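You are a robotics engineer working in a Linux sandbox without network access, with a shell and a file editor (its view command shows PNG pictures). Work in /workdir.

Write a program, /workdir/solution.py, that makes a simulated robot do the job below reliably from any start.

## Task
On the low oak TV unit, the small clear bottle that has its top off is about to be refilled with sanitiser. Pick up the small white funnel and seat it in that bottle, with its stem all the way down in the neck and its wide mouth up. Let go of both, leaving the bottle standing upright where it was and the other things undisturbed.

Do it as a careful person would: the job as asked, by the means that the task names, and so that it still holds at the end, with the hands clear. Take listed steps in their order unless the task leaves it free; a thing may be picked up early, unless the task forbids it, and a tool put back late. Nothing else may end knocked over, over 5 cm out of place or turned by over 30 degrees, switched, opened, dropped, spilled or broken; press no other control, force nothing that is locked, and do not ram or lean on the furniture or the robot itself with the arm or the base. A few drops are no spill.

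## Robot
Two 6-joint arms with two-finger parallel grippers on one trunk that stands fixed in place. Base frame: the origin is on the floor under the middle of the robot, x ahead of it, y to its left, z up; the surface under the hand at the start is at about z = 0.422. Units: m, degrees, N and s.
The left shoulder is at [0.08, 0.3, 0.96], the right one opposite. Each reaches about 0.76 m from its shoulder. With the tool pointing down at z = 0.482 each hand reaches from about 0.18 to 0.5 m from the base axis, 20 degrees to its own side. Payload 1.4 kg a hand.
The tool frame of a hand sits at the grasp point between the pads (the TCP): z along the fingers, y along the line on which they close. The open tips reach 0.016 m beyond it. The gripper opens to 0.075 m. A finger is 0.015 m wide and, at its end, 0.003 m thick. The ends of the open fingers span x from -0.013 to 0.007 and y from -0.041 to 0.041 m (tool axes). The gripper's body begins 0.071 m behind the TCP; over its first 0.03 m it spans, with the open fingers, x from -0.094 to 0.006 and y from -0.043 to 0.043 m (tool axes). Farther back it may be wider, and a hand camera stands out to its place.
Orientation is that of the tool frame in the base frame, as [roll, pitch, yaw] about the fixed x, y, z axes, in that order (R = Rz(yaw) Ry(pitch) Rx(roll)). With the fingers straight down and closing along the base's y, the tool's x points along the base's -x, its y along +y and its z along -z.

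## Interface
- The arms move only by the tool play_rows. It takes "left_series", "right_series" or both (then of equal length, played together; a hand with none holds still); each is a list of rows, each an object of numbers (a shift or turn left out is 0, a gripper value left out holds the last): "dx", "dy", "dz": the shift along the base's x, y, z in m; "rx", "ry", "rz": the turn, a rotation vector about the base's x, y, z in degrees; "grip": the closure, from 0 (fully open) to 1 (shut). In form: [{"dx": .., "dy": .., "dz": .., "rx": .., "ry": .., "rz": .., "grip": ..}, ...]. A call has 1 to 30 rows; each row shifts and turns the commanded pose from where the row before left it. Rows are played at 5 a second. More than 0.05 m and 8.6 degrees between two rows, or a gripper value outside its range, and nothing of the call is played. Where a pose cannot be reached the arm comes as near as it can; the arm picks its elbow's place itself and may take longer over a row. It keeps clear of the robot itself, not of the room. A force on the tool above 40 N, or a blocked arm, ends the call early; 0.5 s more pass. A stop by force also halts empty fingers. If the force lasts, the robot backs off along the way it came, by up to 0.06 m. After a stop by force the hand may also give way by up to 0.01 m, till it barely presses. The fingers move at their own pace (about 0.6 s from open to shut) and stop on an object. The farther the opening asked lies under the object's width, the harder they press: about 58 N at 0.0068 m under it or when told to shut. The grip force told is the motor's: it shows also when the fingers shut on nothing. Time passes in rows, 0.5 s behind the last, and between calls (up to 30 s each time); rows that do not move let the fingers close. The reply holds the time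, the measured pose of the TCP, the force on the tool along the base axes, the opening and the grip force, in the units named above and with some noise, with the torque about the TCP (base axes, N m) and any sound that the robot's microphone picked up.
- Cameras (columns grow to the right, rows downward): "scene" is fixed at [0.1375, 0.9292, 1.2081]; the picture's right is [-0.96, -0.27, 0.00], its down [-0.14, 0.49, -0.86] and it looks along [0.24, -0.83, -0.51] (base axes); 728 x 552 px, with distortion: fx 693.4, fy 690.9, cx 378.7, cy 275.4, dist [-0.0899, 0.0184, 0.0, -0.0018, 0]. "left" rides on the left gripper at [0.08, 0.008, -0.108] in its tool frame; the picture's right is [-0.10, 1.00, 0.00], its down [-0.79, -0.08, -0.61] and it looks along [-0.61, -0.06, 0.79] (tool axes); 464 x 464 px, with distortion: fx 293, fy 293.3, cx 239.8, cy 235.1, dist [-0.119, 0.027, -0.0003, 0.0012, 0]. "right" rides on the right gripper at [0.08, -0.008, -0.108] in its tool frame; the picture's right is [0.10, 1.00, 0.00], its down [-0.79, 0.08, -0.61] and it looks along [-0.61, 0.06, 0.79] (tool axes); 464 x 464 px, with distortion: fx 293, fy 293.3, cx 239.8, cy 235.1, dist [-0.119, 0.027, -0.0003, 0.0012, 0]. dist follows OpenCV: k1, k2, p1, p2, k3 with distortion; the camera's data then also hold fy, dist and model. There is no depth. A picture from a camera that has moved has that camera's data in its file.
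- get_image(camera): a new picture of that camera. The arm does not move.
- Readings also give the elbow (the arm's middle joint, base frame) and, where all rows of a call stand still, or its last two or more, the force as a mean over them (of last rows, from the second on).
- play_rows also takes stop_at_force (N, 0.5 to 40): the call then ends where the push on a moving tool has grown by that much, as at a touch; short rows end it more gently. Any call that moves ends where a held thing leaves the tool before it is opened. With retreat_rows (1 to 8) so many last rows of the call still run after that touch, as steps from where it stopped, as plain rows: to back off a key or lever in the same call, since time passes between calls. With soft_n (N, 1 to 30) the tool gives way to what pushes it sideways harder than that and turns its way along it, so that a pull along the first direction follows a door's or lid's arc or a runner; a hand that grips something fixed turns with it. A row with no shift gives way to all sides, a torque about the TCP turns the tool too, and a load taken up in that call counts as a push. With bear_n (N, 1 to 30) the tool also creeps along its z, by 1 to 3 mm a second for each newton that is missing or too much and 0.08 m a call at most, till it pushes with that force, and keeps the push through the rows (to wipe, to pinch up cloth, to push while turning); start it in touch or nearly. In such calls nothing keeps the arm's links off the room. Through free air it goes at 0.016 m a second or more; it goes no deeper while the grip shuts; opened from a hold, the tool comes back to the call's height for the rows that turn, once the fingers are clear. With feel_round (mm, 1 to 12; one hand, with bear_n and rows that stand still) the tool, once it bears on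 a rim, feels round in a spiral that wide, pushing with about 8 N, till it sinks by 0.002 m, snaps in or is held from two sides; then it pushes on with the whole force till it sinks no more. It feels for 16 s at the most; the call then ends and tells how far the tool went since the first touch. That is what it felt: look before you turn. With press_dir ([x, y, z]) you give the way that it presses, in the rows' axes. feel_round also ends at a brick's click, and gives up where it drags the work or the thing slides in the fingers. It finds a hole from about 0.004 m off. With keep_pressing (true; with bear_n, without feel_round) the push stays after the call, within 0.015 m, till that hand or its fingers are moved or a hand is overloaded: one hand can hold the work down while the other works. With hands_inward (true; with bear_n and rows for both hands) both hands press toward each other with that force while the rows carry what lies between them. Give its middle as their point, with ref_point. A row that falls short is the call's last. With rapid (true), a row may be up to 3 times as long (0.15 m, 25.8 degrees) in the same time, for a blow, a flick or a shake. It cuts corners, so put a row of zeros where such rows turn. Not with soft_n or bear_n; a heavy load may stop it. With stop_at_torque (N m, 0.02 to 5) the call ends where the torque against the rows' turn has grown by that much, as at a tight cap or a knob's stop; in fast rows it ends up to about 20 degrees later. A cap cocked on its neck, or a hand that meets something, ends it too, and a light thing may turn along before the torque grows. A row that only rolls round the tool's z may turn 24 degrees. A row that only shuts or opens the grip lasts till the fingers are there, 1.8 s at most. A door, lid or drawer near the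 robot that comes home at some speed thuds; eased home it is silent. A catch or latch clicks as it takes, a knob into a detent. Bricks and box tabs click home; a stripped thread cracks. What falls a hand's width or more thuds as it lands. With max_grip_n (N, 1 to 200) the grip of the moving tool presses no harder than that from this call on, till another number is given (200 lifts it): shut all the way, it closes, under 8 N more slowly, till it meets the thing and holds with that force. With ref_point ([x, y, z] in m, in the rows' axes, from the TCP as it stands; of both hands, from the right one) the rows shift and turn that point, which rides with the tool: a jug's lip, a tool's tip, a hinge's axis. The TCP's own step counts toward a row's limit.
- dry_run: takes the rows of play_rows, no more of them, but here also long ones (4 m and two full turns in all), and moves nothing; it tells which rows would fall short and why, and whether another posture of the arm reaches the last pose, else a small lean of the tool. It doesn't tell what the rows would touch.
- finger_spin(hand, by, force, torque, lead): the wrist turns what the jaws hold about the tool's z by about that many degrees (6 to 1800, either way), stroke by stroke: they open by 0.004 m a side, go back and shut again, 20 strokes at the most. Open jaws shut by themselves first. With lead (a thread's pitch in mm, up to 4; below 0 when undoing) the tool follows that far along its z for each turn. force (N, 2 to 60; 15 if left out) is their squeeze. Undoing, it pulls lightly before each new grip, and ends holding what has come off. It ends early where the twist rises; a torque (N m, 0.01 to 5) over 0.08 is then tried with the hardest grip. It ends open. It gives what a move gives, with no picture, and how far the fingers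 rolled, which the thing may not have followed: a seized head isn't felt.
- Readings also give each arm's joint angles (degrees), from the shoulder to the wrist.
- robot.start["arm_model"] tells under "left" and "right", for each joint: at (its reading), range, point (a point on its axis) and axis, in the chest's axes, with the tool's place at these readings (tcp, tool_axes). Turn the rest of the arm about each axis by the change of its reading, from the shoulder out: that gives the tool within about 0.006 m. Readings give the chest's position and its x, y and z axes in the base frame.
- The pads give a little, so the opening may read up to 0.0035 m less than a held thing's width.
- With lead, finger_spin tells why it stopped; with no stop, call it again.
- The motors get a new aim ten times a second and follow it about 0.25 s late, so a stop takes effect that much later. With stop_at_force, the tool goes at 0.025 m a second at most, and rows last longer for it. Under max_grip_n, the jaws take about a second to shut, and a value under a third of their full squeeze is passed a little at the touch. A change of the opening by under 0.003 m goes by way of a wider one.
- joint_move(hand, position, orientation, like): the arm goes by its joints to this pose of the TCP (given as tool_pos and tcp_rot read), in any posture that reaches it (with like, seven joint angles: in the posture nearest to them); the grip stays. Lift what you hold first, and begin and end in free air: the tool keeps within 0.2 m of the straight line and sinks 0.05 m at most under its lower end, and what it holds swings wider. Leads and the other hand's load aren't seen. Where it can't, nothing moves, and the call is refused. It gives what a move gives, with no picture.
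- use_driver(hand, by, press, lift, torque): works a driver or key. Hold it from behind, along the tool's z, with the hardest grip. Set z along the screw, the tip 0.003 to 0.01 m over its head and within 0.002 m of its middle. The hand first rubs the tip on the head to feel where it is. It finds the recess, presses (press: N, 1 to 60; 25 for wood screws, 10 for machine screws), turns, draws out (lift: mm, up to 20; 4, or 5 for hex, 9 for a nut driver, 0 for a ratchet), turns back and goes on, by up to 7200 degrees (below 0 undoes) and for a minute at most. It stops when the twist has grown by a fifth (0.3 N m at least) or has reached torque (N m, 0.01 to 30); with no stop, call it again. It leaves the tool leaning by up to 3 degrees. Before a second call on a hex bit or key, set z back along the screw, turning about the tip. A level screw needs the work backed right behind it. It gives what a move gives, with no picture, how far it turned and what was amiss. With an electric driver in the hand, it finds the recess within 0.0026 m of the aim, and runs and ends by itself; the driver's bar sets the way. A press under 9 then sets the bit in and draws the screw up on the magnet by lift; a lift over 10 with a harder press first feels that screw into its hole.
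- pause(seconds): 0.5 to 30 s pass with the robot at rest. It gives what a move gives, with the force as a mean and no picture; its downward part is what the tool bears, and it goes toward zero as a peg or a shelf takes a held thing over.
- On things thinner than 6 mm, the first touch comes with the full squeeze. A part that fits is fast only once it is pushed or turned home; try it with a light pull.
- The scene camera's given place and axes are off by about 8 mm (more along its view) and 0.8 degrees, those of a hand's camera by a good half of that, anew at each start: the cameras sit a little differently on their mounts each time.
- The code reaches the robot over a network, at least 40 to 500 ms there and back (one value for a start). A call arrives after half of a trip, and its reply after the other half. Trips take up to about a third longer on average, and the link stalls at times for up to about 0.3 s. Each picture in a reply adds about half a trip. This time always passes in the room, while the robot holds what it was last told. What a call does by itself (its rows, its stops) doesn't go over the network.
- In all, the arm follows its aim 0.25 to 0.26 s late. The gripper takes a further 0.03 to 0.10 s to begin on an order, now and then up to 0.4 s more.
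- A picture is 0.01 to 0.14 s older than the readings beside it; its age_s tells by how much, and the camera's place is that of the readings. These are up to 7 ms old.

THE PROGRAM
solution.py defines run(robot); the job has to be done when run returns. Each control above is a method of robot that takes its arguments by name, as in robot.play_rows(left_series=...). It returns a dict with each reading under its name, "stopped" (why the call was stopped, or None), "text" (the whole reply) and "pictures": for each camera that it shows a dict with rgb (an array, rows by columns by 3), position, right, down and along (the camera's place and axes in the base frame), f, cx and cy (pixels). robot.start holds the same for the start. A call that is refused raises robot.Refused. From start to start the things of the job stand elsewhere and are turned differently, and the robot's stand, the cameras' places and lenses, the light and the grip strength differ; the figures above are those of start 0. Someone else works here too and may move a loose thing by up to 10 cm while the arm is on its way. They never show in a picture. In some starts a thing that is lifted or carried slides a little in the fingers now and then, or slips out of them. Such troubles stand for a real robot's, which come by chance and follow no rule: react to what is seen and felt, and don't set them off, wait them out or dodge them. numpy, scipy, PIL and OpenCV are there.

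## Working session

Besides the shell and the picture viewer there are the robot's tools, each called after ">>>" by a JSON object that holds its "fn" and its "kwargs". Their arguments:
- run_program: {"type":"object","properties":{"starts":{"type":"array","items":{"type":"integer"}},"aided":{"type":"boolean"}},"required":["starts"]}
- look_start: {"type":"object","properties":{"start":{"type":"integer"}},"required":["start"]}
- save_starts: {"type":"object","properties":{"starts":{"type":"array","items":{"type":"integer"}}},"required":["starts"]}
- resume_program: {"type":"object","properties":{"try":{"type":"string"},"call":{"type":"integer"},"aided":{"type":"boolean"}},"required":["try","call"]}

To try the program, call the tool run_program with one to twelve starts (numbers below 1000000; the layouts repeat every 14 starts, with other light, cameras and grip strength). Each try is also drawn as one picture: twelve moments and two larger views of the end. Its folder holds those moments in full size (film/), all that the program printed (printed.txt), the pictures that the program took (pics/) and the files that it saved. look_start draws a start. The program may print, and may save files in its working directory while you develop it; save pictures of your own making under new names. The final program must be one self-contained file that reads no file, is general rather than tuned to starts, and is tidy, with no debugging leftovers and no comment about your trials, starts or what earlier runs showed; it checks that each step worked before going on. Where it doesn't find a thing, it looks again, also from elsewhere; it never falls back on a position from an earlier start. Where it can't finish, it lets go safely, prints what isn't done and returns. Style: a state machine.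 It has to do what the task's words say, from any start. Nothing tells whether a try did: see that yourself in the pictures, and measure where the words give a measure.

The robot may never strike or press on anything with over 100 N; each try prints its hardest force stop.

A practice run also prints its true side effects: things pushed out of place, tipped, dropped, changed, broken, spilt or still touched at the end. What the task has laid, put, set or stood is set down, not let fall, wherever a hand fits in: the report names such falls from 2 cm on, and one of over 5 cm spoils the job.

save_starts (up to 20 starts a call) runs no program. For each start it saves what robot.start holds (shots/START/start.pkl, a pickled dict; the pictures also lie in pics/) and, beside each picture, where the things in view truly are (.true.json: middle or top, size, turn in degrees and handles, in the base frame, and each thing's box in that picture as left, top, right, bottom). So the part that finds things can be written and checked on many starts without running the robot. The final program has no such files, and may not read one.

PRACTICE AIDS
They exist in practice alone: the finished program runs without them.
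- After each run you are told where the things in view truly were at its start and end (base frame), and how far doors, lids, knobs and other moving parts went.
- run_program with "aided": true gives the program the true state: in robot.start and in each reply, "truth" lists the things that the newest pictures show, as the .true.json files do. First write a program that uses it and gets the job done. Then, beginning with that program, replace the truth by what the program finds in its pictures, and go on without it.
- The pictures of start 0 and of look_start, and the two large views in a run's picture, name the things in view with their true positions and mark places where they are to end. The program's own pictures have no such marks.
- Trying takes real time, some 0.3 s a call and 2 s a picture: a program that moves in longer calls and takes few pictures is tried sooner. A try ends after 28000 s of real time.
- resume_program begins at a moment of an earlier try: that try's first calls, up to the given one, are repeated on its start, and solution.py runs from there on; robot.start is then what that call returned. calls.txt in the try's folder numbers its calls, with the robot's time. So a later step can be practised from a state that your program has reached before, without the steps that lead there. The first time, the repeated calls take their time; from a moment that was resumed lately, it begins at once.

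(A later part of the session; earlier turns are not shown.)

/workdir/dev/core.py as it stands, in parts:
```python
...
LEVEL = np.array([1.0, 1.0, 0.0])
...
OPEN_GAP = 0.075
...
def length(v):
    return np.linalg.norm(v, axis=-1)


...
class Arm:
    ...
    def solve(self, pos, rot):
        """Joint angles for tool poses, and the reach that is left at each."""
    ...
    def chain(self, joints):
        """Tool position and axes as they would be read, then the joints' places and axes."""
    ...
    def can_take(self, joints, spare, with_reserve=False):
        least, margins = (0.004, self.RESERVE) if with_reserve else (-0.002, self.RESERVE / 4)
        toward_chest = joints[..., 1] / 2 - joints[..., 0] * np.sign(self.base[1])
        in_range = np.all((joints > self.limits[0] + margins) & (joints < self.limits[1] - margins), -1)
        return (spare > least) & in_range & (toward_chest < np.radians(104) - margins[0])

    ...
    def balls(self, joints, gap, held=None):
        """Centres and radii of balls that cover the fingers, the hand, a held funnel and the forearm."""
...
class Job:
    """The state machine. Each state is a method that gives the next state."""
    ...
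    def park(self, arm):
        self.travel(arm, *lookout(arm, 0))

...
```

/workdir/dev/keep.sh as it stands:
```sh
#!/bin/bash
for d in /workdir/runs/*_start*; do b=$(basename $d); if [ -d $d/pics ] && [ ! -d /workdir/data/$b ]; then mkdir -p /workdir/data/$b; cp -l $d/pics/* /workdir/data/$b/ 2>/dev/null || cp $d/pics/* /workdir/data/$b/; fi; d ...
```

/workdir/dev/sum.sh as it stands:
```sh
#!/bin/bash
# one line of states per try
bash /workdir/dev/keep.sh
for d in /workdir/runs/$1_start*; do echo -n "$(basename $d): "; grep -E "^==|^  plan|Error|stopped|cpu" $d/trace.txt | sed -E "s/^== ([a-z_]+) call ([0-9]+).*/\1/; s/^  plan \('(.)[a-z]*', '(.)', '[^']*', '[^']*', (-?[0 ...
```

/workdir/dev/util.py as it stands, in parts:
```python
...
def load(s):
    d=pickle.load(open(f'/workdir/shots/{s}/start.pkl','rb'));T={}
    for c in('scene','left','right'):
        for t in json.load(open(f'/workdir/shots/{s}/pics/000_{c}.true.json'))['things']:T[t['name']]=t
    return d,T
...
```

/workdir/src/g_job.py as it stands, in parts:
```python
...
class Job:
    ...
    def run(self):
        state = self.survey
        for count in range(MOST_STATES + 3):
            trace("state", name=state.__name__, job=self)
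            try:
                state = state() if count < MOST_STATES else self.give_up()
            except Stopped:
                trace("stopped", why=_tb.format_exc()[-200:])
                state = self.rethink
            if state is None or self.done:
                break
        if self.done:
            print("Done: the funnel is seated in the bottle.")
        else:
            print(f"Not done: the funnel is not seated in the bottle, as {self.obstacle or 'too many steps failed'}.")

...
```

```bash
cd /workdir; bash dev/sum.sh 052; grep -vE "follow" runs/052_start2020/trace.txt | cut -c1-190 | sed -E "s/B \[[^']*\['.*\] \(/(/" | head -70
```

```text
052_start2014: survey choose (lA30>538) approach reach (lA26>538) grip carry align enter insert check finish cpu 52 t=124
052_start2015: survey choose (rA42>538) approach reach (rA42>538) recover survey choose (rB38>538) approach reach (rB48>538) grip carry align enter insert check finish cpu 97 t=217
052_start2016: survey choose (lA34>538) approach reach (lA34>538) recover survey choose (lA90>444) approach reach (lD29>469) grip carry set_down survey choose (lB18>538) approach reach (lB18>538) grip choose (lB-3>469) carry set_down survey choose (lA46>538) approach reach (lA42>538) grip carry align enter insert check finish cpu 189 t=429
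052_start2017: survey choose (lA42>538) approach reach (lA42>538) grip carry align enter insert check finish cpu 53 t=115
052_start2018: survey choose (lA38>469) approach reach (lA38>469) grip carry set_down survey choose (rA48>538) approach reach (rA46>538) grip carry align enter withdraw enter withdraw enter insert check finish cpu 104 t=305
052_start2019: survey choose (rA42>538) approach reach (rA42>538) grip carry align enter insert check finish cpu 55 t=149
052_start2020: survey choose (lA42>538) approach reach (lA42>538) recover survey choose (none) survey choose (none) survey choose (none) survey choose (none) survey choose (none) give_up cpu 249 t=358
052_start2021: survey choose (rA38>538) approach reach (rA38>538) grip carry align enter withdraw enter insert check finish cpu 61 t=166
052_start2022: survey choose (lA42>538) approach reach (lA42>538) grip carry align enter insert check finish cpu 65 t=150
052_start2023: survey choose (lA48>538) approach reach (lA46>538) recover survey choose (lA114>444) approach reach (lA114>444) grip carry set_down survey choose (rB48>538) approach   stopped why f.play(rows + [{"dx": 0.0}] * 2)     raise Stopped(reply["stopped"] or "out of reach") rethink recover   stopped why f.play(rows + [{"dx": 0.0}] * 2)     raise Stopped(reply["stopped"] or "out of reach") rethink recover   stopped why f.play(rows + [{"dx": 0.0}] * 2)     raise Stopped(reply["stopped"] or "out of reach") rethink recover   stopped why f.play(rows + [{"dx": 0.0}] * 2)     raise Stopped(reply["stopped"] or "out of reach") rethink recover   stopped why f.play(rows + [{"dx": 0.0}] * 2)     raise Stopped(reply["stopped"] or "out of reach") rethink recover   stopped why f.play(rows + [{"dx": 0.0}] * 2)     raise Stopped(reply["stopped"] or "out of reach") rethink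 recover   stopped why f.play(rows + [{"dx": 0.0}] * 2)     raise Stopped(reply["stopped"] or "out of reach") rethink recover   stopped why f.play(rows + [{"dx": 0.0}] * 2)     raise Stopped(reply["stopped"] or "out of reach") rethink recover   stopped why f.play(rows + [{"dx": 0.0}] * 2)     raise Stopped(reply["stopped"] or "out of reach") rethink recover   stopped why f.play(rows + [{"dx": 0.0}] * 2)     raise Stopped(reply["stopped"] or "out of reach") rethink recover   stopped why f.play(rows + [{"dx": 0.0}] * 2)     raise Stopped(reply["stopped"] or "out of reach") rethink recover   stopped why f.play(rows + [{"dx": 0.0}] * 2)     raise Stopped(reply["stopped"] or "out of reach") rethink recover   stopped why f.play(rows + [{"dx": 0.0}] * 2)     raise Stopped(reply["stopped"] or "out of reach") rethink recover   stopped why f.play(rows + [{"dx": 0.0}] * 2)     raise Stopped(reply["stopped"] or "out of reach") rethink recover   stopped why f.play(rows + [{"dx": 0.0}] * 2)     raise Stopped(reply["stopped"] or "out of reach") rethink recover   stopped why f.play(rows + [{"dx": 0.0}] * 2)     raise Stopped(reply["stopped"] or "out of reach") rethink recover   stopped why f.play(rows + [{"dx": 0.0}] * 2)     raise Stopped(reply["stopped"] or "out of reach") rethink recover   stopped why f.play(rows + [{"dx": 0.0}] * 2)     raise Stopped(reply["stopped"] or "out of reach") rethink recover   stopped why f.play(rows + [{"dx": 0.0}] * 2)     raise Stopped(reply["stopped"] or "out of reach") rethink recover   stopped why f.play(rows + [{"dx": 0.0}] * 2)     raise Stopped(reply["stopped"] or "out of reach") rethink recover   stopped why f.play(rows + [{"dx": 0.0}] * 2)     raise Stopped(reply["stopped"] or "out of reach") rethink recover   stopped why f.play(rows + [{"dx": 0.0}]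 * 2)     raise Stopped(reply["stopped"] or "out of reach") rethink recover   stopped why f.play(rows + [{"dx": 0.0}] * 2)     raise Stopped(reply["stopped"] or "out of reach") rethink recover   stopped why f.play(rows + [{"dx": 0.0}] * 2)     raise Stopped(reply["stopped"] or "out of reach") rethink recover   stopped why f.play(rows + [{"dx": 0.0}] * 2)     raise Stopped(reply["stopped"] or "out of reach") rethink recover   stopped why f.play(rows + [{"dx": 0.0}] * 2)     raise Stopped(reply["stopped"] or "out of reach") rethink recover   stopped why f.play(rows + [{"dx": 0.0}] * 2)     raise Stopped(reply["stopped"] or "out of reach") rethink recover   stopped why f.play(rows + [{"dx": 0.0}] * 2)     raise Stopped(reply["stopped"] or "out of reach") rethink recover   stopped why f.play(rows + [{"dx": 0.0}] * 2)     raise Stopped(reply["stopped"] or "out of reach") rethink recover   stopped why f.play(rows + [{"dx": 0.0}] * 2)     raise Stopped(reply["stopped"] or "out of reach") rethink recover   stopped why f.play(rows + [{"dx": 0.0}] * 2)     raise Stopped(reply["stopped"] or "out of reach") rethink recover   stopped why f.play(rows + [{"dx": 0.0}] * 2)     raise Stopped(reply["stopped"] or "out of reach") rethink recover   stopped why f.play(rows + [{"dx": 0.0}] * 2)     raise Stopped(reply["stopped"] or "out of reach") rethink recover   stopped why f.play(rows + [{"dx": 0.0}] * 2)     raise Stopped(reply["stopped"] or "out of reach") rethink recover   stopped why f.play(rows + [{"dx": 0.0}] * 2)     raise Stopped(reply["stopped"] or "out of reach") rethink recover   stopped why f.play(rows + [{"dx": 0.0}] * 2)     raise Stopped(reply["stopped"] or "out of reach") rethink recover   stopped why f.play(rows + [{"dx": 0.0}] * 2)     raise Stopped(reply["stopped"] or "out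 of reach") rethink recover   stopped why f.play(rows + [{"dx": 0.0}] * 2)     raise Stopped(reply["stopped"] or "out of reach") rethink recover   stopped why f.play(rows + [{"dx": 0.0}] * 2)     raise Stopped(reply["stopped"] or "out of reach") rethink recover   stopped why f.play(rows + [{"dx": 0.0}] * 2)     raise Stopped(reply["stopped"] or "out of reach") rethink recover   stopped why f.play(rows + [{"dx": 0.0}] * 2)     raise Stopped(reply["stopped"] or "out of reach") rethink recover   stopped why f.play(rows + [{"dx": 0.0}] * 2)     raise Stopped(reply["stopped"] or "out of reach") rethink recover   stopped why f.play(rows + [{"dx": 0.0}] * 2)     raise Stopped(reply["stopped"] or "out of reach") rethink recover   stopped why f.play(rows + [{"dx": 0.0}] * 2)     raise Stopped(reply["stopped"] or "out of reach") rethink recover   stopped why f.play(rows + [{"dx": 0.0}] * 2)     raise Stopped(reply["stopped"] or "out of reach") rethink recover   stopped why f.play(rows + [{"dx": 0.0}] * 2)     raise Stopped(reply["stopped"] or "out of reach") rethink recover   stopped why f.play(rows + [{"dx": 0.0}] * 2)     raise Stopped(reply["stopped"] or "out of reach") rethink recover   stopped why f.play(rows + [{"dx": 0.0}] * 2)     raise Stopped(reply["stopped"] or "out of reach") rethink recover   stopped why f.play(rows + [{"dx": 0.0}] * 2)     raise Stopped(reply["stopped"] or "out of reach") rethink recover   stopped why f.play(rows + [{"dx": 0.0}] * 2)     raise Stopped(reply["stopped"] or "out of reach") rethink recover   stopped why f.play(rows + [{"dx": 0.0}] * 2)     raise Stopped(reply["stopped"] or "out of reach") rethink recover   stopped why f.play(rows + [{"dx": 0.0}] * 2)     raise Stopped(reply["stopped"] or "out of reach") rethink recover   stopped why f.play(rows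 + [{"dx": 0.0}] * 2)     raise Stopped(reply["stopped"] or "out of reach") rethink recover cpu 131 t=377
052_start2024: survey choose (rA42>538) approach reach (rA38>538) grip carry align enter insert check finish cpu 54 t=129
052_start2025: survey choose (lA42>538) approach reach (lA42>538) grip carry align enter insert check finish cpu 49 t=119
== survey call 0 t=0 left [454.3 264.1 831.5] gap 74.9 held None
  room F [585.0 193.9 469.5][0.0 0.0] (-46, n
== choose call 13 t=24 left [313.5 328.3 801.7] gap 74.9 held None
  cost total 0.7 rest 0.0
  plan ('left', 'A', '[-3.2 0.0 2.6]', '[-66.9 0.0 -74.3]', 42, '[449.8 -30.0 538.5][0.0 0.0]')
== approach call 13 t=24 left [313.5 328.3 801.7] gap 74.9 held None
  #15 find_near F 0.97 [588.8 186.9 476.4][-3.2 -0.8] d[3.9 -6.9 6.9]  TF[589, 190, 445] t0 TB[453, -35] t0
== reach call 15 t=58 left [546.7 202.7 548.6] gap 74.9 held None
  cost total 0.7 rest 0.0
  plan ('left', 'A', '[-3.2 0.0 2.6]', '[-66.9 0.0 -74.3]', 42, '[449.6 -38.0 538.5][0.0 0.0]')
  #19 track F 0.97 [585.6 184.8 475.7][-0.1 0.0] d[0.9 -1.1 1.3]  TF[589, 190, 445] t0 TB[453, -35] t0
  #21 track F 0.09 [583.6 187.4 482.8][-4.5 -0.4] d[-2.0 2.5 7.1]  TF[685, 181, 435] t67 TB[453, -35] t0
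== recover call 21 t=68 left [562.4 190.6 521.2] gap 60.9 held None
== survey call 25 t=76 left [531.1 197.9 596.3] gap 75.2 held None
  room F [690.6 213.8 444.2]<yaw 60 tilt 67> B [448.5 -22.0 513.0][0.0 0.0] ['[557.1 11.6 546.0]', '[618.1 70.2 546.0]', '[387.4 -156.4 622.0]', '[387.4 -156.4 672.0]', '[648.5 31.5 546.0]']
== choose call 36 t=97 left [310.6 331.0 800.4] gap 75.2 held None
  plan None
== survey call 36 t=97 left [310.6 331.0 800.4] gap 75.2 held None
  room F [697.9 202.7 444.2]<yaw 60 tilt 67> B [450.1 -28.9 513.0][0.0 0.0] ['[621.6 60.5 546.0]', '[559.4 3.5 546.0]', '[396.6 -150.3 622.0]', '[396.6 -150.3 672.0]', '[648.5 31.5 546.0]'] 
== choose call 53 t=162 left [311.5 330.4 800.1] gap 75.2 held None
  plan None
== survey call 53 t=162 left [311.5 330.4 800.1] gap 75.2 held None
  room F [713.1 204.8 444.2]<yaw 60 tilt 67> B [461.1 -29.2 513.0][0.0 0.0] ['[572.9 2.4 546.0]', '[638.2 63.7 546.0]', '[397.0 -153.6 622.0]', '[397.0 -153.6 672.0]', '[671.6 38.3 546.0]'] 
== choose call 70 t=227 left [310.9 331.5 800.3] gap 75.2 held None
  plan None
== survey call 70 t=227 left [310.9 331.5 800.3] gap 75.2 held None
  room F [714.4 208.0 444.2]<yaw 60 tilt 67> (-48, np.float64(0.572
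== choose call 87 t=293 left [308.8 327.9 801.1] gap 75.2 held None
  plan None
== survey call 87 t=293 left [308.8 327.9 801.1] gap 75.2 held None
  room F [704.1 210.6 444.2]<yaw 60 tilt 67> B [457.1 -25.0 513.0][0.0 0.0] ['[566.3 9.0 546.0]', '[631.6 67.4 546.0]', '[402.0 -137.5 622.0]', '[402.0 -137.5 672.0]', '[391.9 -170.6 622.0]'
== choose call 104 t=358 left [312.6 328.6 798.7] gap 75.2 held None
  plan None
== give_up call 104 t=358 left [312.6 328.6 798.7] gap 75.2 held None
cpu 249
```

```bash
cd /workdir; grep -vE "follow|cost" runs/052_start2023/trace.txt | sed -E "s/B \[[^']*\['.*\] \(/(/; s/ TB\[499, 15\] t0//" | cut -c1-170 | head -150
```

```text
== survey call 0 t=0 left [401.6 261.0 752.4] gap 75.1 held None
  room F [614.9 182.7 469.5][0.0 0.0] (-49, np.float64(0.568))  TF[602, 188, 445] t0
== choose call 13 t=24 left [312.1 329.8 801.1] gap 75.1 held None
  plan ('left', 'A', '[-1.4 0.0 8.4]', '[-74.3 0.0 -66.9]', 48, '[501.4 10.9 538.5][0.0 0.0]')
== approach call 13 t=24 left [312.1 329.8 801.1] gap 75.1 held None
  #15 find_near F 1.00 [605.7 188.2 463.6][-2.9 -0.4] d[-9.2 5.5 -5.9]  TF[602, 188, 445] t0
== reach call 15 t=59 left [572.2 190.2 549.9] gap 75.1 held None
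  plan ('left', 'A', '[-3.2 0.0 2.6]', '[-71.9 0.0 -69.5]', 46, '[487.9 15.8 538.5][0.0 0.0]')
  #19 track F 1.00 [602.5 190.1 462.1][-0.0 -0.0] d[1.2 2.5 -0.0]  TF[602, 188, 445] t0
  #21 track F 0.14 [603.9 181.6 466.3][4.9 -0.2] d[1.4 -8.4 4.2]  TF[536, 116, 435] t67
== recover call 21 t=68 left [578.4 194.2 506.4] gap 60.1 held None
== survey call 25 t=77 left [541.9 200.8 578.1] gap 75.2 held None
  room F [562.5 95.2 444.2]<yaw -64 tilt 67> (-48, np.float64(0.582))  TF[536, 116, 435] t67
== choose call 36 t=99 left [311.1 329.1 801.6] gap 75.2 held None
  plan ('left', 'A', '[-1.4 0.0 8.4]', '[-91.4 0.0 40.7]', 114, '[375.7 -46.5 444.2]<yaw -120 tilt 67>')
== approach call 36 t=99 left [311.1 329.1 801.6] gap 75.2 held None
  #38 find_near F 0.95 [550.6 90.6 440.9]<yaw -60 tilt 65> d[-12.0 -4.6 -3.2]  TF[536, 116, 435] t67
== reach call 38 t=134 left [534.9 126.9 526.7] gap 75.2 held None
  plan ('left', 'A', '[-1.4 0.0 8.4]', '[-91.4 0.0 40.7]', 114, '[362.0 -48.2 444.2]<yaw -120 tilt 67>')
  #42 track F 0.98 [549.6 96.3 439.3]<yaw -59 tilt 67> d[0.7 2.8 -0.2]  TF[536, 116, 435] t67
  #44 track F 0.83 [548.1 94.2 439.7]<yaw -60 tilt 67> d[-1.4 -2.2 0.5]  TF[536, 116, 435] t67
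  #46 track F 0.93 [546.4 95.5 440.2]<yaw -60 tilt 69> d[-1.6 1.3 0.5]  TF[536, 116, 435] t67
  #48 track F 0.89 [546.0 96.4 440.9]<yaw -60 tilt 66> d[-0.7 1.3 0.4]  TF[536, 116, 435] t67
== grip call 48 t=155 left [541.9 101.3 444.6] gap 60.4 held None
  grip miss [-0.1 0.2 -1.2]
  shut gap 0.0447
  #55 track F 1.00 [542.7 97.3 460.6]<yaw -58 tilt 67> d[0.5 -1.9 4.2]  TF[529, 116, 454] t66
== carry call 55 t=166 left [538.3 104.0 460.4] gap 44.7 held [-5.8 0.1 5.5]<yaw 178 tilt 68>
  #58 track F 0.94 [372.3 -19.0 522.6]<yaw -120 tilt 67> d[-0.1 -0.3 0.0]  TF[384, 6, 513] t68
== set_down call 58 t=174 left [376.2 -11.7 522.4] gap 44.7 held [-6.0 0.1 5.7]<yaw 178 tilt 69>
  #60 track F 0.96 [362.1 -48.7 470.5]<yaw -120 tilt 67> d[-0.0 -0.1 0.0]  TF[375, -23, 461] t68
  #62 track F 0.84 [360.7 -47.9 448.2]<yaw -120 tilt 68> d[0.0 0.1 -0.1]  TF[374, -22, 439] t69
== survey call 67 t=191 left [375.7 -10.8 517.8] gap 74.4 held None
  room F [355.5 -40.0 444.2]<yaw -120 tilt 67> (-46, np.float64(0.582))  TF[373, -24, 435] t67
== choose call 78 t=213 left [310.9 331.5 801.1] gap 74.4 held None
  plan ('right', 'B', '[5.8 -21.4 12.8]', '[-66.2 -45.4 -59.6]', 48, '[493.8 14.9 538.5][0.0 0.0]')
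== approach call 79 t=245 right [280.8 -300.2 801.1] gap 75.0 held None
  stopped why f.play(rows + [{"dx": 0.0}] * 2)
    ~~~~~~~~~^^^^^^^^^^^^^^^^^^^^^^^^^^
  File "solution.py", line 572, in play
    raise Stopped(reply["stopped"] or "out of reach")
<run_path>.Stopped: out of reach

== rethink call 80 t=250 right [329.4 -39.9 609.9] gap 75.0 held None
== recover call 80 t=250 right [329.4 -39.9 609.9] gap 75.0 held None
  stopped why f.play(rows + [{"dx": 0.0}] * 2)
    ~~~~~~~~~^^^^^^^^^^^^^^^^^^^^^^^^^^
  File "solution.py", line 572, in play
    raise Stopped(reply["stopped"] or "out of reach")
<run_path>.Stopped: out of reach

== rethink call 82 t=256 right [330.1 -38.0 610.3] gap 21.0 held None
== recover call 82 t=256 right [330.1 -38.0 610.3] gap 21.0 held None
  stopped why f.play(rows + [{"dx": 0.0}] * 2)
    ~~~~~~~~~^^^^^^^^^^^^^^^^^^^^^^^^^^
  File "solution.py", line 572, in play
    raise Stopped(reply["stopped"] or "out of reach")
<run_path>.Stopped: out of reach

== rethink call 84 t=258 right [330.0 -38.0 610.2] gap 21.0 held None
== recover call 84 t=258 right [330.0 -38.0 610.2] gap 21.0 held None
  stopped why f.play(rows + [{"dx": 0.0}] * 2)
    ~~~~~~~~~^^^^^^^^^^^^^^^^^^^^^^^^^^
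  File "solution.py", line 572, in play
    raise Stopped(reply["stopped"] or "out of reach")
<run_path>.Stopped: out of reach

== rethink call 86 t=260 right [330.0 -37.9 610.3] gap 21.0 held None
== recover call 86 t=260 right [330.0 -37.9 610.3] gap 21.0 held None
  stopped why f.play(rows + [{"dx": 0.0}] * 2)
    ~~~~~~~~~^^^^^^^^^^^^^^^^^^^^^^^^^^
  File "solution.py", line 572, in play
    raise Stopped(reply["stopped"] or "out of reach")
<run_path>.Stopped: out of reach

== rethink call 88 t=263 right [329.9 -37.9 610.3] gap 21.0 held None
== recover call 88 t=263 right [329.9 -37.9 610.3] gap 21.0 held None
  stopped why f.play(rows + [{"dx": 0.0}] * 2)
    ~~~~~~~~~^^^^^^^^^^^^^^^^^^^^^^^^^^
  File "solution.py", line 572, in play
    raise Stopped(reply["stopped"] or "out of reach")
<run_path>.Stopped: out of reach

== rethink call 90 t=265 right [329.9 -37.9 610.2] gap 21.0 held None
== recover call 90 t=265 right [329.9 -37.9 610.2] gap 21.0 held None
  stopped why f.play(rows + [{"dx": 0.0}] * 2)
    ~~~~~~~~~^^^^^^^^^^^^^^^^^^^^^^^^^^
  File "solution.py", line 572, in play
    raise Stopped(reply["stopped"] or "out of reach")
<run_path>.Stopped: out of reach

== rethink call 92 t=268 right [329.9 -37.9 610.2] gap 21.0 held None
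== recover call 92 t=268 right [329.9 -37.9 610.2] gap 21.0 held None
  stopped why f.play(rows + [{"dx": 0.0}] * 2)
    ~~~~~~~~~^^^^^^^^^^^^^^^^^^^^^^^^^^
  File "solution.py", line 572, in play
    raise Stopped(reply["stopped"] or "out of reach")
<run_path>.Stopped: out of reach

== rethink call 94 t=270 right [329.9 -37.9 610.2] gap 21.0 held None
== recover call 94 t=270 right [329.9 -37.9 610.2] gap 21.0 held None
  stopped why f.play(rows + [{"dx": 0.0}] * 2)
    ~~~~~~~~~^^^^^^^^^^^^^^^^^^^^^^^^^^
  File "solution.py", line 572, in play
    raise Stopped(reply["stopped"] or "out of reach")
<run_path>.Stopped: out of reach

== rethink call 96 t=272 right [329.8 -37.9 610.2] gap 21.0 held None
== recover call 96 t=272 right [329.8 -37.9 610.2] gap 21.0 held None
  stopped why f.play(rows + [{"dx": 0.0}] * 2)
    ~~~~~~~~~^^^^^^^^^^^^^^^^^^^^^^^^^^
  File "solution.py", line 572, in play
    raise Stopped(reply["stopped"] or "out of reach")
<run_path>.Stopped: out of reach

== rethink call 98 t=275 right [329.8 -38.0 610.1] gap 21.0 held None
== recover call 98 t=275 right [329.8 -38.0 610.1] gap 21.0 held None
  stopped why f.play(rows + [{"dx": 0.0}] * 2)
    ~~~~~~~~~^^^^^^^^^^^^^^^^^^^^^^^^^^
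  File "solution.py", line 572, in play
    raise Stopped(reply["stopped"] or "out of reach")
<run_path>.Stopped: out of reach

== rethink call 100 t=277 right [329.8 -38.0 610.1] gap 21.0 held None
== recover call 100 t=277 right [329.8 -38.0 610.1] gap 21.0 held None
  stopped why f.play(rows + [{"dx": 0.0}] * 2)
    ~~~~~~~~~^^^^^^^^^^^^^^^^^^^^^^^^^^
  File "solution.py", line 572, in play
    raise Stopped(reply["stopped"] or "out of reach")
<run_path>.Stopped: out of reach

== rethink call 102 t=279 right [329.8 -38.0 610.1] gap 21.0 held None
== recover call 102 t=279 right [329.8 -38.0 610.1] gap 21.0 held None
  stopped why f.play(rows + [{"dx": 0.0}] * 2)
    ~~~~~~~~~^^^^^^^^^^^^^^^^^^^^^^^^^^
  File "solution.py", line 572, in play
    raise Stopped(reply["stopped"] or "out of reach")
<run_path>.Stopped: out of reach

== rethink call 104 t=282 right [329.7 -38.0 610.1] gap 21.0 held None
== recover call 104 t=282 right [329.7 -38.0 610.1] gap 21.0 held None
  stopped why f.play(rows + [{"dx": 0.0}] * 2)
    ~~~~~~~~~^^^^^^^^^^^^^^^^^^^^^^^^^^
  File "solution.py", line 572, in play
    raise Stopped(reply["stopped"] or "out of reach")
<run_path>.Stopped: out of reach

== rethink call 106 t=284 right [329.7 -38.0 610.1] gap 21.0 held None
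== recover call 106 t=284 right [329.7 -38.0 610.1] gap 21.0 held None
  stopped why f.play(rows + [{"dx": 0.0}] * 2)
```

```bash
cd /workdir/dev; python3 - <<'E'
import pickle, numpy as np
L=pickle.load(open('/workdir/runs/052_start2023/log.pkl','rb'))
for i in (78,79,80,81,83,84,85):
    n,k,r=L['log'][i]
    print('---',i,n,{a:(len(b) if isinstance(b,list) else b) for a,b in k.items()})
    t=r['text']
    print('\n'.join(l for l in t.split('\n') if not l.startswith('left') and 'truth' not in l and 'chest' not in l)[:900])
print(L['start']['arm_model']['right']['range'])
for row in L['log'][81][1]['right_series']: print({a:round(b,4) for a,b in row.items()})
E
sed -i 's/trace("stopped", why=_tb.format_exc()\[-200:\])/trace("stopped", why=_tb.format_exc().splitlines()[-1][-60:])/' ../src/g_job.py
```

```text
--- 78 play_rows {'left_series': 3}
clock: 244.8
right_tool_pos: [0.2804, -0.3008, 0.8008]
right_tcp_rot: [-177.5, -1.4, -140.0]
right_force: [1.6, 0.9, -0.7]
right_mean force: [1.32, 0.93, -1.27]
right_ft_torque: [-0.04, -0.03, -0.03]
right_finger_gap: 0.075
right_grip_force: 0.1
right_joint angles: [8.0, 12.3, 0.0, 136.4, 31.2, 92.9, -32.0]
right_elbow: [0.1356, -0.286, 1.2192]
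--- 79 play_rows {'right_series': 28}
clock: 250.2
right_tool_pos: [0.3294, -0.0399, 0.6099]
right_tcp_rot: [143.0, 23.3, 117.0]
right_force: [1.0, -0.4, 2.2]
right_ft_torque: [-0.03, 0.02, 0.03]
right_finger_gap: 0.075
right_grip_force: 0.0
right_joint angles: [52.2, 66.4, 0.0, 130.3, -46.0, 122.8, 98.5]
right_elbow: [0.2193, -0.0934, 1.0653]
right hand out of reach, approached as far as the arm can: row 23 (row 23: the arm would meet the robot's body; short by 0.007 m and 3.0 degrees)
right joints allow a turn about the tool's z of: [0.0, -120.0]
--- 80 play_rows {'right_series': 4, 'max_grip_n': 6}
clock: 254.9
right_tool_pos: [0.3301, -0.038, 0.6103]
right_tcp_rot: [142.5, 23.1, 116.6]
right_force: [-0.1, -0.4, 0.9]
right_mean force: [-0.13, -0.45, 1.73]
right_ft_torque: [-0.01, 0.03, 0.0]
right_finger_gap: 0.021
right_grip_force: 0.0
right_joint angles: [52.4, 66.5, 0.0, 130.1, -46.0, 123.0, 99.0]
right_elbow: [0.2194, -0.0902, 1.0629]
right joints allow a turn about the tool's z of: [0.0, -120.0]
--- 81 play_rows {'right_series': 6}
clock: 255.7
right_tool_pos: [0.3301, -0.038, 0.6103]
right_tcp_rot: [142.5, 23.1, 116.6]
right_force: [-0.2, 0.6, 2.3]
right_ft_torque: [-0.01, 0.01, 0.0]
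right_finger_gap: 0.021
right_grip_force: 0.1
right_joint angles: [52.4, 66.5, 0.0, 130.1, -46.0, 123.0, 99.0]
right_elbow: [0.2194, -0.0902, 1.0629]
right hand out of reach, approached as far as the arm can: row 1 (row 1: the arm would meet the robot's body; short by 0.01 m and 1.0 degrees)
right joints allow a turn about the tool's z of: [0.0, -120.0]
--- 83 play_rows {'right_series': 6}
clock: 258.1
right_tool_pos: [0.33, -0.038, 0.6102]
right_tcp_rot: [142.5, 23.1, 116.6]
right_force: [1.0, 1.5, 2.2]
right_ft_torque: [-0.05, 0.05, 0.0]
right_finger_gap: 0.021
right_grip_force: 0.0
right_joint angles: [52.4, 66.5, 0.0, 130.0, -46.0, 123.0, 99.0]
right_elbow: [0.2194, -0.0902, 1.0629]
right hand out of reach, approached as far as the arm can: row 1 (row 1: the arm would meet the robot's body; short by 0.01 m and 1.0 degrees)
right joints allow a turn about the tool's z of: [0.0, -120.0]
--- 84 play_rows {'right_series': 4, 'max_grip_n': 6}
clock: 259.5
right_tool_pos: [0.33, -0.038, 0.6102]
right_tcp_rot: [142.5, 23.1, 116.6]
right_force: [0.4, 0.3, 2.3]
right_mean force: [0.02, -0.02, 1.93]
right_ft_torque: [-0.02, 0.04, 0.03]
right_finger_gap: 0.021
right_grip_force: 0.1
right_joint angles: [52.5, 66.5, 0.0, 130.0, -46.0, 123.0, 99.0]
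right_elbow: [0.2194, -0.0902, 1.0629]
right joints allow a turn about the tool's z of: [0.0, -120.0]
--- 85 play_rows {'right_series': 6}
clock: 260.4
right_tool_pos: [0.33, -0.0379, 0.6103]
right_tcp_rot: [142.5, 23.1, 116.6]
right_force: [1.7, 0.4, 0.9]
right_ft_torque: [-0.02, 0.02, 0.0]
right_finger_gap: 0.021
right_grip_force: 0.1
right_joint angles: [52.5, 66.5, 0.0, 130.0, -46.0, 123.0, 99.0]
right_elbow: [0.2194, -0.0902, 1.0629]
right hand out of reach, approached as far as the arm can: row 1 (row 1: the arm would meet the robot's body; short by 0.008 m and 1.0 degrees)
right joints allow a turn about the tool's z of: [0.0, -120.0]
[[-148.0, 173.0], [-88.0, 118.0], [0.0, 0.0], [2.0, 175.0], [-88.0, 88.0], [2.0, 178.0], [-118.0, 118.0]]
{'dx': -0.0013, 'dy': 0.0023, 'dz': 0.0091, 'rx': 0.7466, 'ry': -0.7526, 'rz': -0.402}
{'dx': -0.0032, 'dy': -0.0014, 'dz': 0.0042, 'rx': -0.0125, 'ry': -0.0003, 'rz': 0.0373}
{'dx': -0.0034, 'dy': -0.0017, 'dz': 0.0041, 'rx': -0.097, 'ry': 0.0622, 'rz': 0.0413}
{'dx': -0.0036, 'dy': -0.002, 'dz': 0.0039, 'rx': -0.1615, 'ry': 0.1076, 'rz': 0.0456}
{'dx': 0.0}
{'dx': 0.0}
```

```bash
cd /workdir; cat src/f_plan.py
```

```text
# ---------------------------------------------------------------- grips and plans

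SPINS = np.radians(np.arange(0, 360, 4.0))
STAND_OFF = 0.085  # from a place of work to where the hand first looks at it
FINGERTIP = np.array([0.001, 0.0, 0.016])  # midway between the two, in the tool frame
FINGER_LINE = unit(np.array([0.3, 0.0, 0.95]))  # the way the fingers point, in the tool frame
WALL_SLOPE = np.radians(27)  # of the funnel's wall near the rim, from its axis
STOP_COST = 10  # what putting the funnel down on the way weighs against awkward poses
FAILURE_COST = 6  # and what a grip weighs that has just failed
RAKE_DIP = 0.007  # how far a raking finger sinks as it comes in from the edge of reach

# A way to hold the funnel: its pose in the tool frame, the fingers' opening round it, what speaks against it,
# and the tool's axes where they are not free to turn round the funnel.
Grip = namedtuple("Grip", "hold opening cost rot", defaults=[None])
# An arm takes the funnel there with that grip: it carries it, tugs it along the table or rakes it with one finger.
Leg = namedtuple("Leg", "arm grip target manner", defaults=["carry"])


def across_rim(slant, depth, cost):
    """Both fingers outside the rim, so far beyond it and leaning so far from the funnel's axis."""
    return Grip(Pose(FINGERTIP - depth * FINGER_LINE, np.array([-np.sin(slant), 0.0, -np.cos(slant)])), 0.061, cost)


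def on_wall(slant, side, askew=0.0, bite=0.011):
    """One finger in the mouth and one outside, leaning so far along the wall and so far across it.

    Fingers that are askew must bite deeper, since the funnel slides back as they turn it square.
    """
    down_wall, outward = np.array([np.sin(slant), 0.0, np.cos(slant)]), np.array([0.0, side, 0.0])
    sine, cosine = np.sin(WALL_SLOPE + askew), np.cos(WALL_SLOPE + askew)
    wedge = 0.02 * askew
    rim = FINGERTIP - (bite + 0.008 * np.sin(askew)) * FINGER_LINE - outward * wedge / 2
    hold = Pose(rim - FUNNEL_RADIUS * (cosine * outward - sine * down_wall), -cosine * down_wall - sine * outward)
    return Grip(hold, 0.022 + wedge, 3 + 4 * (slant - 0.3) ** 2 + 30 * askew ** 2)


def on_stem(slant):
    """Both fingertips on the stem."""
    axis = np.array([-np.sin(slant), 0.0, -np.cos(slant)])
    return Grip(Pose(FINGERTIP - 0.0045 * FINGER_LINE + 0.035 * axis, axis), 0.019, 4)


GRIPS = ([across_rim(slant, 0.014, 0) for slant in np.radians(np.arange(10, 62, 4))]
         + [across_rim(slant, 0.008, 1.5) for slant in np.radians(np.arange(-30, 135, 6))]
         + [on_wall(slant, side) for slant in np.radians(np.arange(-12, 50, 10)) for side in (1, -1)]
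         + [on_wall(slant, side, askew) for slant, side, askew in lattice([0.1, 0.5], [1, -1], [0.35, 0.6, 0.85])]
         + [on_stem(slant) for slant in np.radians(np.arange(100, 285, 12))])
# These take only the brink of the rim: they reach farther, but aren't trusted to carry the funnel.
TUGS = [on_wall(*lean, bite=0.005) for lean in lattice([0.0, 0.3, 0.6], [1, -1], [0.0, 0.2, 0.4, 0.6])]


def can_seat(hold):
    """Whether a hold leaves the stem free and is firm enough to steer it."""
    return (hold.pos - FINGERTIP) @ hold.axis < 0.022 and abs(hold.axis[1]) < 0.68


def seated_in(bottle):
    return Pose(bottle.pos + bottle.axis * SEAT, bottle.axis)


def on_table(funnel):
    return funnel.pos[2] < TABLE_Z + BOTTLE_HEIGHT - 0.015


def way_out(rot):
    """The direction in which the hand leaves a place: between straight up and straight back."""
    return unit(UP - rot[..., 2])


def hindrances(room, cameras, target):
    """How much other things are in each camera's way to the funnel on the table, or to the bottle's top and foot."""
    for drop in [0] if on_table(target) else [0.045, 0.1]:
        sights = np.linspace(cameras, target.pos - UP * drop, 12, axis=1)
        yield (0.012 - room.clearance(sights, 0, on_table(target))) / 0.006


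def tool_poses(room, arm, grips, target, spins=SPINS):
    """For each grip, the tool's poses round the axis of a funnel at the target, and how awkward each is."""
    frames = np.array([frame_along(grip.hold.axis).T for grip in grips])
    rots = frame_along(target.axis) @ turn(spins[:, None] * UP) @ frames[:, None]
    pos = target.pos - np.einsum("gsij,gj->gsi", rots, [grip.hold.pos for grip in grips])
    openings = np.array([[grip.opening] for grip in grips])
    upward = rots[..., 2, :]
    half_widths = FINGER_FRAME[:, 1] + openings[..., None] / 2
    fingers = (upward * [1, 0, 1]) @ FINGER_FRAME.T - np.abs(upward[..., 1:2]) * half_widths
    body = upward @ HAND_BALLS[:, :3].T - HAND_BALLS[:, 3] - 0.008
    over_table = pos[..., 2] + np.minimum(fingers.min(axis=-1), body.min(axis=-1)) - TABLE_Z
    cameras = pos + rots @ arm.camera_pos
    camera_rise = np.degrees(np.arcsin(unit(cameras - target.pos)[..., 2]))
    able = (over_table > 0) & (upward[..., 2] < -0.3)
    if not on_table(target):
        able &= (camera_rise > -5) & (camera_rise < 55) & np.array([[can_seat(grip.hold)] for grip in grips])
    joints, spare = arm.solve(pos[able] + UP * arm.table_error * on_table(target), rots[able])
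    back_joints, back_spare = arm.solve(pos[able] + STAND_OFF * way_out(rots[able]), rots[able])
    reached = arm.can_take(joints, spare, True) & arm.can_take(back_joints, back_spare, True)
    able[able] = reached
    costs = np.full(able.shape, np.inf)
    if able.any():
        joints, spare, rise = joints[reached], spare[reached], camera_rise[able]
        gap = np.minimum(room.clearance(*arm.balls(joints, openings[np.nonzero(able)[0], 0]), on_table(target)),
                         room.clearance(*arm.balls(back_joints[reached], OPEN_GAP)) + 0.005)
        shoulder_left = np.degrees(arm.limits[1, 1] - joints[:, 1])
        wants = [(0.035 - spare) / 0.015, (0.05 - gap) / 0.016, (0.012 - over_table[able]) / 0.005,
                 (0.02 - gap) / 0.003 if on_table(target) else (0.02 - spare) / 0.008,
                 (11 - shoulder_left) / 4.5, 4.5 - shoulder_left, np.abs(joints[:, 4]) / 0.8, np.abs(joints[:, 5]) / 2,
                 (15 - rise) / 15, (rise - 30) / 20 * (not on_table(target)), *hindrances(room, cameras[able], target)]
        costs[able] = np.where(gap > 0.008, np.sum(np.maximum(wants, 0) ** 2, axis=0), np.inf)
    return pos, rots, costs


def best_pose(room, arm, grip, target):
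    """The least awkward tool pose for the target, or None."""
    if grip.rot is not None:
        return target.pos - grip.rot @ grip.hold.pos, grip.rot
    pos, rots, costs = (values[0] for values in tool_poses(room, arm, [grip], target))
    return (pos[costs.argmin()], rots[costs.argmin()]) if np.isfinite(costs.min()) else None


def from_edge(room, spots):
    """How far spots on the table are from its front edge."""
    away, wall = room.wall
    return spots @ away - wall + TABLE_DEPTH


def free_of(room, spots):
    """Those of the spots on the table that are clear of the things and of the front edge."""
    things = np.array([post.top for post in room.posts] + [room.bottle.pos])
    clear = length((spots[:, None] - things) * LEVEL).min(axis=1) > 0.07
    return spots[clear & (from_edge(room, spots) > 0.065)]


def resting_places(room):
    """Ways to put the funnel down on the table, in front of the things."""
    away, wall = room.wall
    along = np.cross(UP, away)
    things = np.array([post.top for post in room.posts] + [room.bottle.pos]) @ along
    spots = lattice(wall - TABLE_DEPTH + np.array([0.07, 0.105, 0.14]),
                    np.arange(things.min() + 0.04, things.max() + 0.02, 0.035)) @ [away, along]
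    stances = [STANDING] + [lying(angle) for angle in np.arange(12) * np.pi / 6]
    return [Pose(spot + stance.pos + 0.02 * stance.axis * LEVEL, stance.axis)
            for spot in free_of(room, spots) for stance in stances]


def tipped(place):
    """The funnel on its rim, turned up just so far that it will roll over into the lying pose."""
    dip = np.radians(18)
    return Pose(at_height(place.pos, TABLE_Z + FUNNEL_RADIUS * np.cos(dip)),
                unit(place.axis * LEVEL) * np.cos(dip) - UP * np.sin(dip))


def distrust(arm, grip, failures):
    """What the legs that have failed say against a grip."""
    return sum(FAILURE_COST * np.exp(-(degrees_between(grip.hold.axis, leg.grip.hold.axis) / 15) ** 2)
               for leg in failures if leg.arm is arm and leg.grip.opening == grip.opening)


def plan_tug(room, arm, failures):
    """What it costs to draw the funnel a little nearer to an arm, and that leg."""
    funnel = room.funnel
    costs = tool_poses(room, arm, TUGS, funnel)[2].min(axis=1)
    costs += [STOP_COST + grip.cost + distrust(arm, grip, failures) for grip in TUGS]
    spots = free_of(room, funnel.pos + 0.06 * bearing(SPINS))
    spot = min(spots, key=lambda spot: length(spot - arm.base), default=funnel.pos)
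    helps = length(spot - arm.base) < length(funnel.pos - arm.base) - 0.015
    return costs.min() if helps else np.inf, Leg(arm, TUGS[costs.argmin()], Pose(spot, funnel.axis), "tug")


def rake_poses(room, arm):
    """Tool poses within reach that have one open finger just before the top of the lying funnel's mouth."""
    funnel = room.funnel
    choices = lattice(np.arange(-100, 101, 10), np.arange(-30, 31, 5), np.arange(130, 171, 5), [0, 3, 6, 9])
    heading, depth = np.arctan2(*(funnel.pos - arm.base)[1::-1]), choices[:, 3] / 1000
    rots = turn(UP * heading) @ Rotation.from_euler("zxy", choices[:, :3], degrees=True).as_matrix()
    edgewise, facing, _ = (funnel.axis @ rots).T
    half_gap = np.sign(facing)[:, None] * rots[:, :, 1] * OPEN_GAP / 2
    rise = np.outer(FUNNEL_RADIUS - depth, unit(UP - funnel.axis * funnel.axis[2]))
    tip = funnel.pos + rise + np.outer(0.004 + 0.006 * np.abs(edgewise), funnel.axis)
    pos = tip - half_gap - rots @ FINGERTIP
    joints, spare = arm.solve(pos + UP * arm.table_error, rots)
    shoulder_left = np.degrees(arm.limits[1, 1] - joints[:, 1])
    wants = [(0.009 - depth) / 0.003, (1 - np.abs(facing)) / 0.2, (3 - shoulder_left) / 1.5, (0.015 - spare) / 0.008]
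    able = arm.can_take(joints, spare - 0.004) & ((tip - 2 * half_gap)[:, 2] > TABLE_Z + RAKE_DIP + 0.005)
    return pos[able], rots[able], np.sum(np.maximum(wants, 0) ** 2, axis=0)[able]


def plan_rake(room, arm):
    """The leg that pushes a lying funnel stem first, which turns its mouth toward the arm; or None."""
    funnel = room.funnel
    inward, stemward = unit((arm.base - funnel.pos) * LEVEL), unit(-funnel.axis * LEVEL)
    middle = funnel.pos + 0.02 * stemward
    strokes = free_of(room, middle + np.vstack([far * bearing(SPINS) for far in (0.03, 0.045, 0.06)])) - middle
    pos, rots, costs = rake_poses(room, arm)
    if not (len(pos) and len(strokes) and on_table(funnel) and abs(funnel.axis[2]) < 0.8 and inward @ stemward > -0.7):
        return None
    stroke = strokes[length(strokes - 0.06 * unit(stemward + 0.2 * inward)).argmin()]
    gap = np.min([room.clearance(*arm.balls(arm.solve(pos + by, rots)[0], OPEN_GAP))
                  for by in (0, stroke, STAND_OFF * way_out(rots))], axis=0)
    best = np.where(gap > 0.008, costs + np.maximum((0.025 - gap) / 0.008, 0) ** 2, np.inf).argmin()
    trace("rake", choice=pos[best], gap=round(gap[best] * 1000), cost=round(costs[best], 1), stroke=stroke)
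    grip = Grip(Pose((funnel.pos - pos[best]) @ rots[best], funnel.axis @ rots[best]), OPEN_GAP, 0, rots[best])
    return Leg(arm, grip, Pose(funnel.pos + stroke, funnel.axis), "rake") if gap[best] > 0.008 else None


def plan(room, arms, failures, first_arm=None, holding=None):
    """The first leg of the easiest way to the bottle, with stops on the table where no grip serves both ends."""
    options = [(arm, grip) for arm in arms for grip in GRIPS]
    dislike = np.array([grip.cost + distrust(arm, grip, failures) for arm, grip in options])

    def costs(target):
        return np.concatenate([tool_poses(room, arm, GRIPS, target, SPINS[::2])[2].min(axis=1) for arm in arms])

    if holding:
        firsts, at_start = [(first_arm, holding)], np.zeros(1)
    else:
        firsts, to_grip = options, costs(room.funnel)
        first_arms = [first_arm] if first_arm else arms
        at_start = dislike + to_grip + [0 if arm in first_arms else np.inf for arm, _ in options]
        tug_cost, tug = min((plan_tug(room, arm, failures) for arm in first_arms), key=lambda option: option[0])
        if tug_cost < at_start.min():
            return tug
        if to_grip.min() == np.inf:
            return plan_rake(room, min(first_arms, key=lambda arm: length(room.funnel.pos - arm.base)))
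    if at_start.min() == np.inf:
        return None

    def first_leg(target, at_target):
        if on_table(target):
            doubt = sum(FAILURE_COST / 2 for leg in failures if length(leg.target.pos - target.pos) < 0.03)
            doubt += max((0.105 - from_edge(room, target.pos - 0.02 * target.axis)) / 0.025, 0) ** 2  # it may roll off
        else:
            doubt = distrust(first_arm, holding, failures) if holding else 0
        return at_start + doubt + (tool_poses(room, first_arm, [holding], target)[2].min() if holding else at_target)

    targets = [seated_in(room.bottle)]
    table = [costs(targets[0])]
    if first_leg(targets[0], table[0]).min() > STOP_COST + at_start.min() + table[0].min() + 2:
        targets += resting_places(room)
        table += [costs(target) for target in targets[1:]]
    table = np.array(table)
    legs = (dislike + table[:, None] + table).min(axis=-1) + STOP_COST
    rest = np.r_[0, np.full(len(targets) - 1, np.inf)]
    for _ in range(3):
        rest = np.minimum(rest, (legs + rest).min(axis=1))
    ends = list(zip(targets, table, rest))
    if not can_seat(holding.hold) if holding else room.funnel.axis[2] < 0:
        ends += [(tipped(place), costs(tipped(place)), cost) for place, _, cost in ends if place.axis[2] < 0.8]
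    total = np.array([first_leg(target, at_target) + cost for target, at_target, cost in ends])
    end, option = np.unravel_index(total.argmin(), total.shape)
    trace("cost", total=round(total.min(), 1), rest=round(ends[end][2], 1))
    return Leg(*firsts[option], ends[end][0]) if np.isfinite(total.min()) else None
```

```bash
cd /workdir/dev; cat t_body.py; echo ------; cat exp7.py | head -60; echo -----; cat build.py; ls ../cache | head -30; grep -l "robot's body" ../runs/*/calls.txt ../runs/*/printed.txt 2>/dev/null | head
```

```text
from t_why import *
import re
# body clearance of my model over all logged readings, and the stops
rows=[]
for f in sorted(glob.glob('/workdir/runs/0[1-3]*/log.pkl')):
    L=pickle.load(open(f,'rb'))
    if 'arm_model' not in L['start']: continue
    for n,(name,k,r) in enumerate(L['log'],1):
        if 'out of reach' in r.get('text',''):
            side='left' if 'left_series' in k else 'right'
            print(f.split('/')[-2],n,side,r[side+'_joint angles'],re.search(r'out of reach.*',r['text'])[0][45:190])
------
def run(robot):
    s = robot.start
    print(sorted(s)); print(s["text"][:1500])
    r = robot.play_rows(right_series=[{"dz": 0.01}] * 3 + [{"dx": 0.0}] * 2); print(r["stopped"], r["text"][:900])
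-----
import glob,sys,re
src=''.join(open(f).read() for f in sorted(glob.glob('/workdir/src/*.py')))
open('/workdir/dev/core.py','w').write(src)
if sys.argv[1:]==['final']:
    open('/workdir/solution.py','w').write(re.sub(r'^ *trace\(.*\n','',src,flags=re.M))
elif len(sys.argv)>1:
    extra=''.join('\n\n'+open('/workdir/dev/'+f.split('/')[-1]).read() for f in sys.argv[1:])
    open('/workdir/solution.py','w').write(src+extra)
006_start0_surveys.pkl
006_start1_surveys.pkl
006_start4_surveys.pkl
006_start5_surveys.pkl
006_start6_surveys.pkl
006_start7_surveys.pkl
007_start0_surveys.pkl
008_start0_surveys.pkl
008_start10_surveys.pkl
008_start12_surveys.pkl
008_start13_surveys.pkl
008_start2_surveys.pkl
008_start6_surveys.pkl
009_start10_surveys.pkl
009_start11_surveys.pkl
009_start13_surveys.pkl
009_start3_surveys.pkl
009_start6_surveys.pkl
009_start9_surveys.pkl
../runs/032_start101/printed.txt
```

View /workdir/runs/052_start2023/film.png

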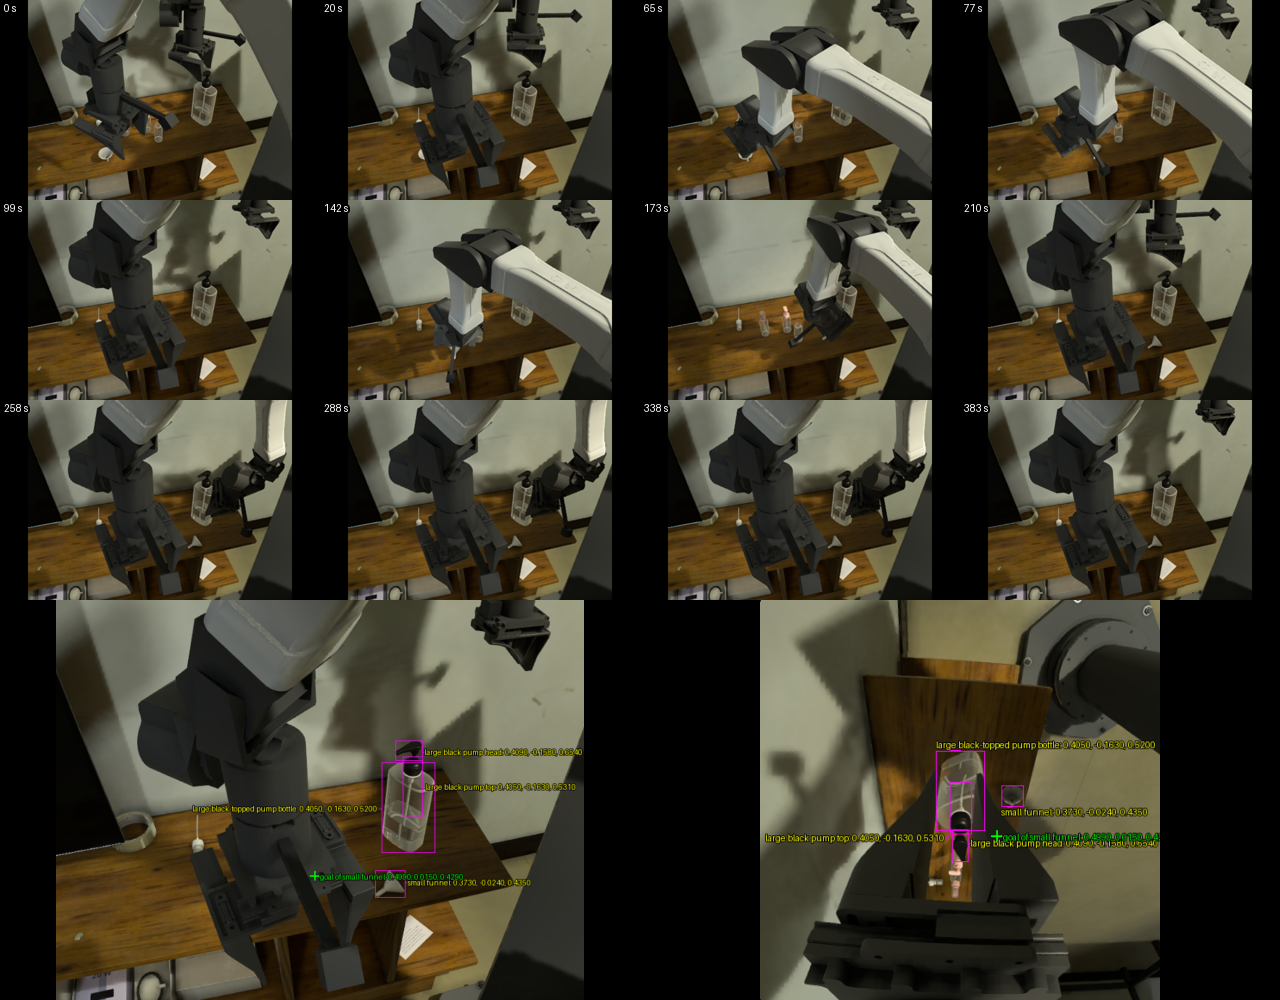

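```bash
cd /workdir/dev; cat > exp8.py <<'E'
def trace(*a, **k): pass
def run(robot):
    import pickle
    job = Job(robot); rng = np.random.default_rng(1); out = []
    for arm in job.arms: job.park(arm)
    for arm in job.arms:
        n = 0
        while n < 220:
            pos = rng.uniform([.24, -.2, .44], [.5, .2, .80])
            rot = Rotation.random(random_state=rng).as_matrix()
            if rot[2, 2] > -.3: continue
            j, spare = arm.solve(pos, rot)
            if not arm.can_take(j, spare): continue
            c, r = arm.balls(j[None], OPEN_GAP)
            if (length(c[0] * LEVEL) - r).min() > .16: continue
            n += 1
            path = np.linspace(arm.aim, j, 30)
            p, R = arm.chain(path)[:2]
            turns = Rotation.from_matrix(R[1:] @ np.swapaxes(R[:-1], -1, -2)).as_rotvec(degrees=True)
            rows = [dict(zip(("dx", "dy", "dz", "rx", "ry", "rz"), row)) for row in np.hstack([np.diff(p, axis=0), turns]).tolist()]
            try:
                t = robot.dry_run(**{arm.name + "_series": rows})["text"]
            except robot.Refused as e:
                t = "refused " + str(e)
            out.append((arm.name, path, t))
    s = dict(robot.start)
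    pickle.dump((s, out), open("probe.pkl", "wb"))
    for o in out[:4]: print(o[2][:400])
E
python3 build.py exp8.py
```

```text
(no output)
```

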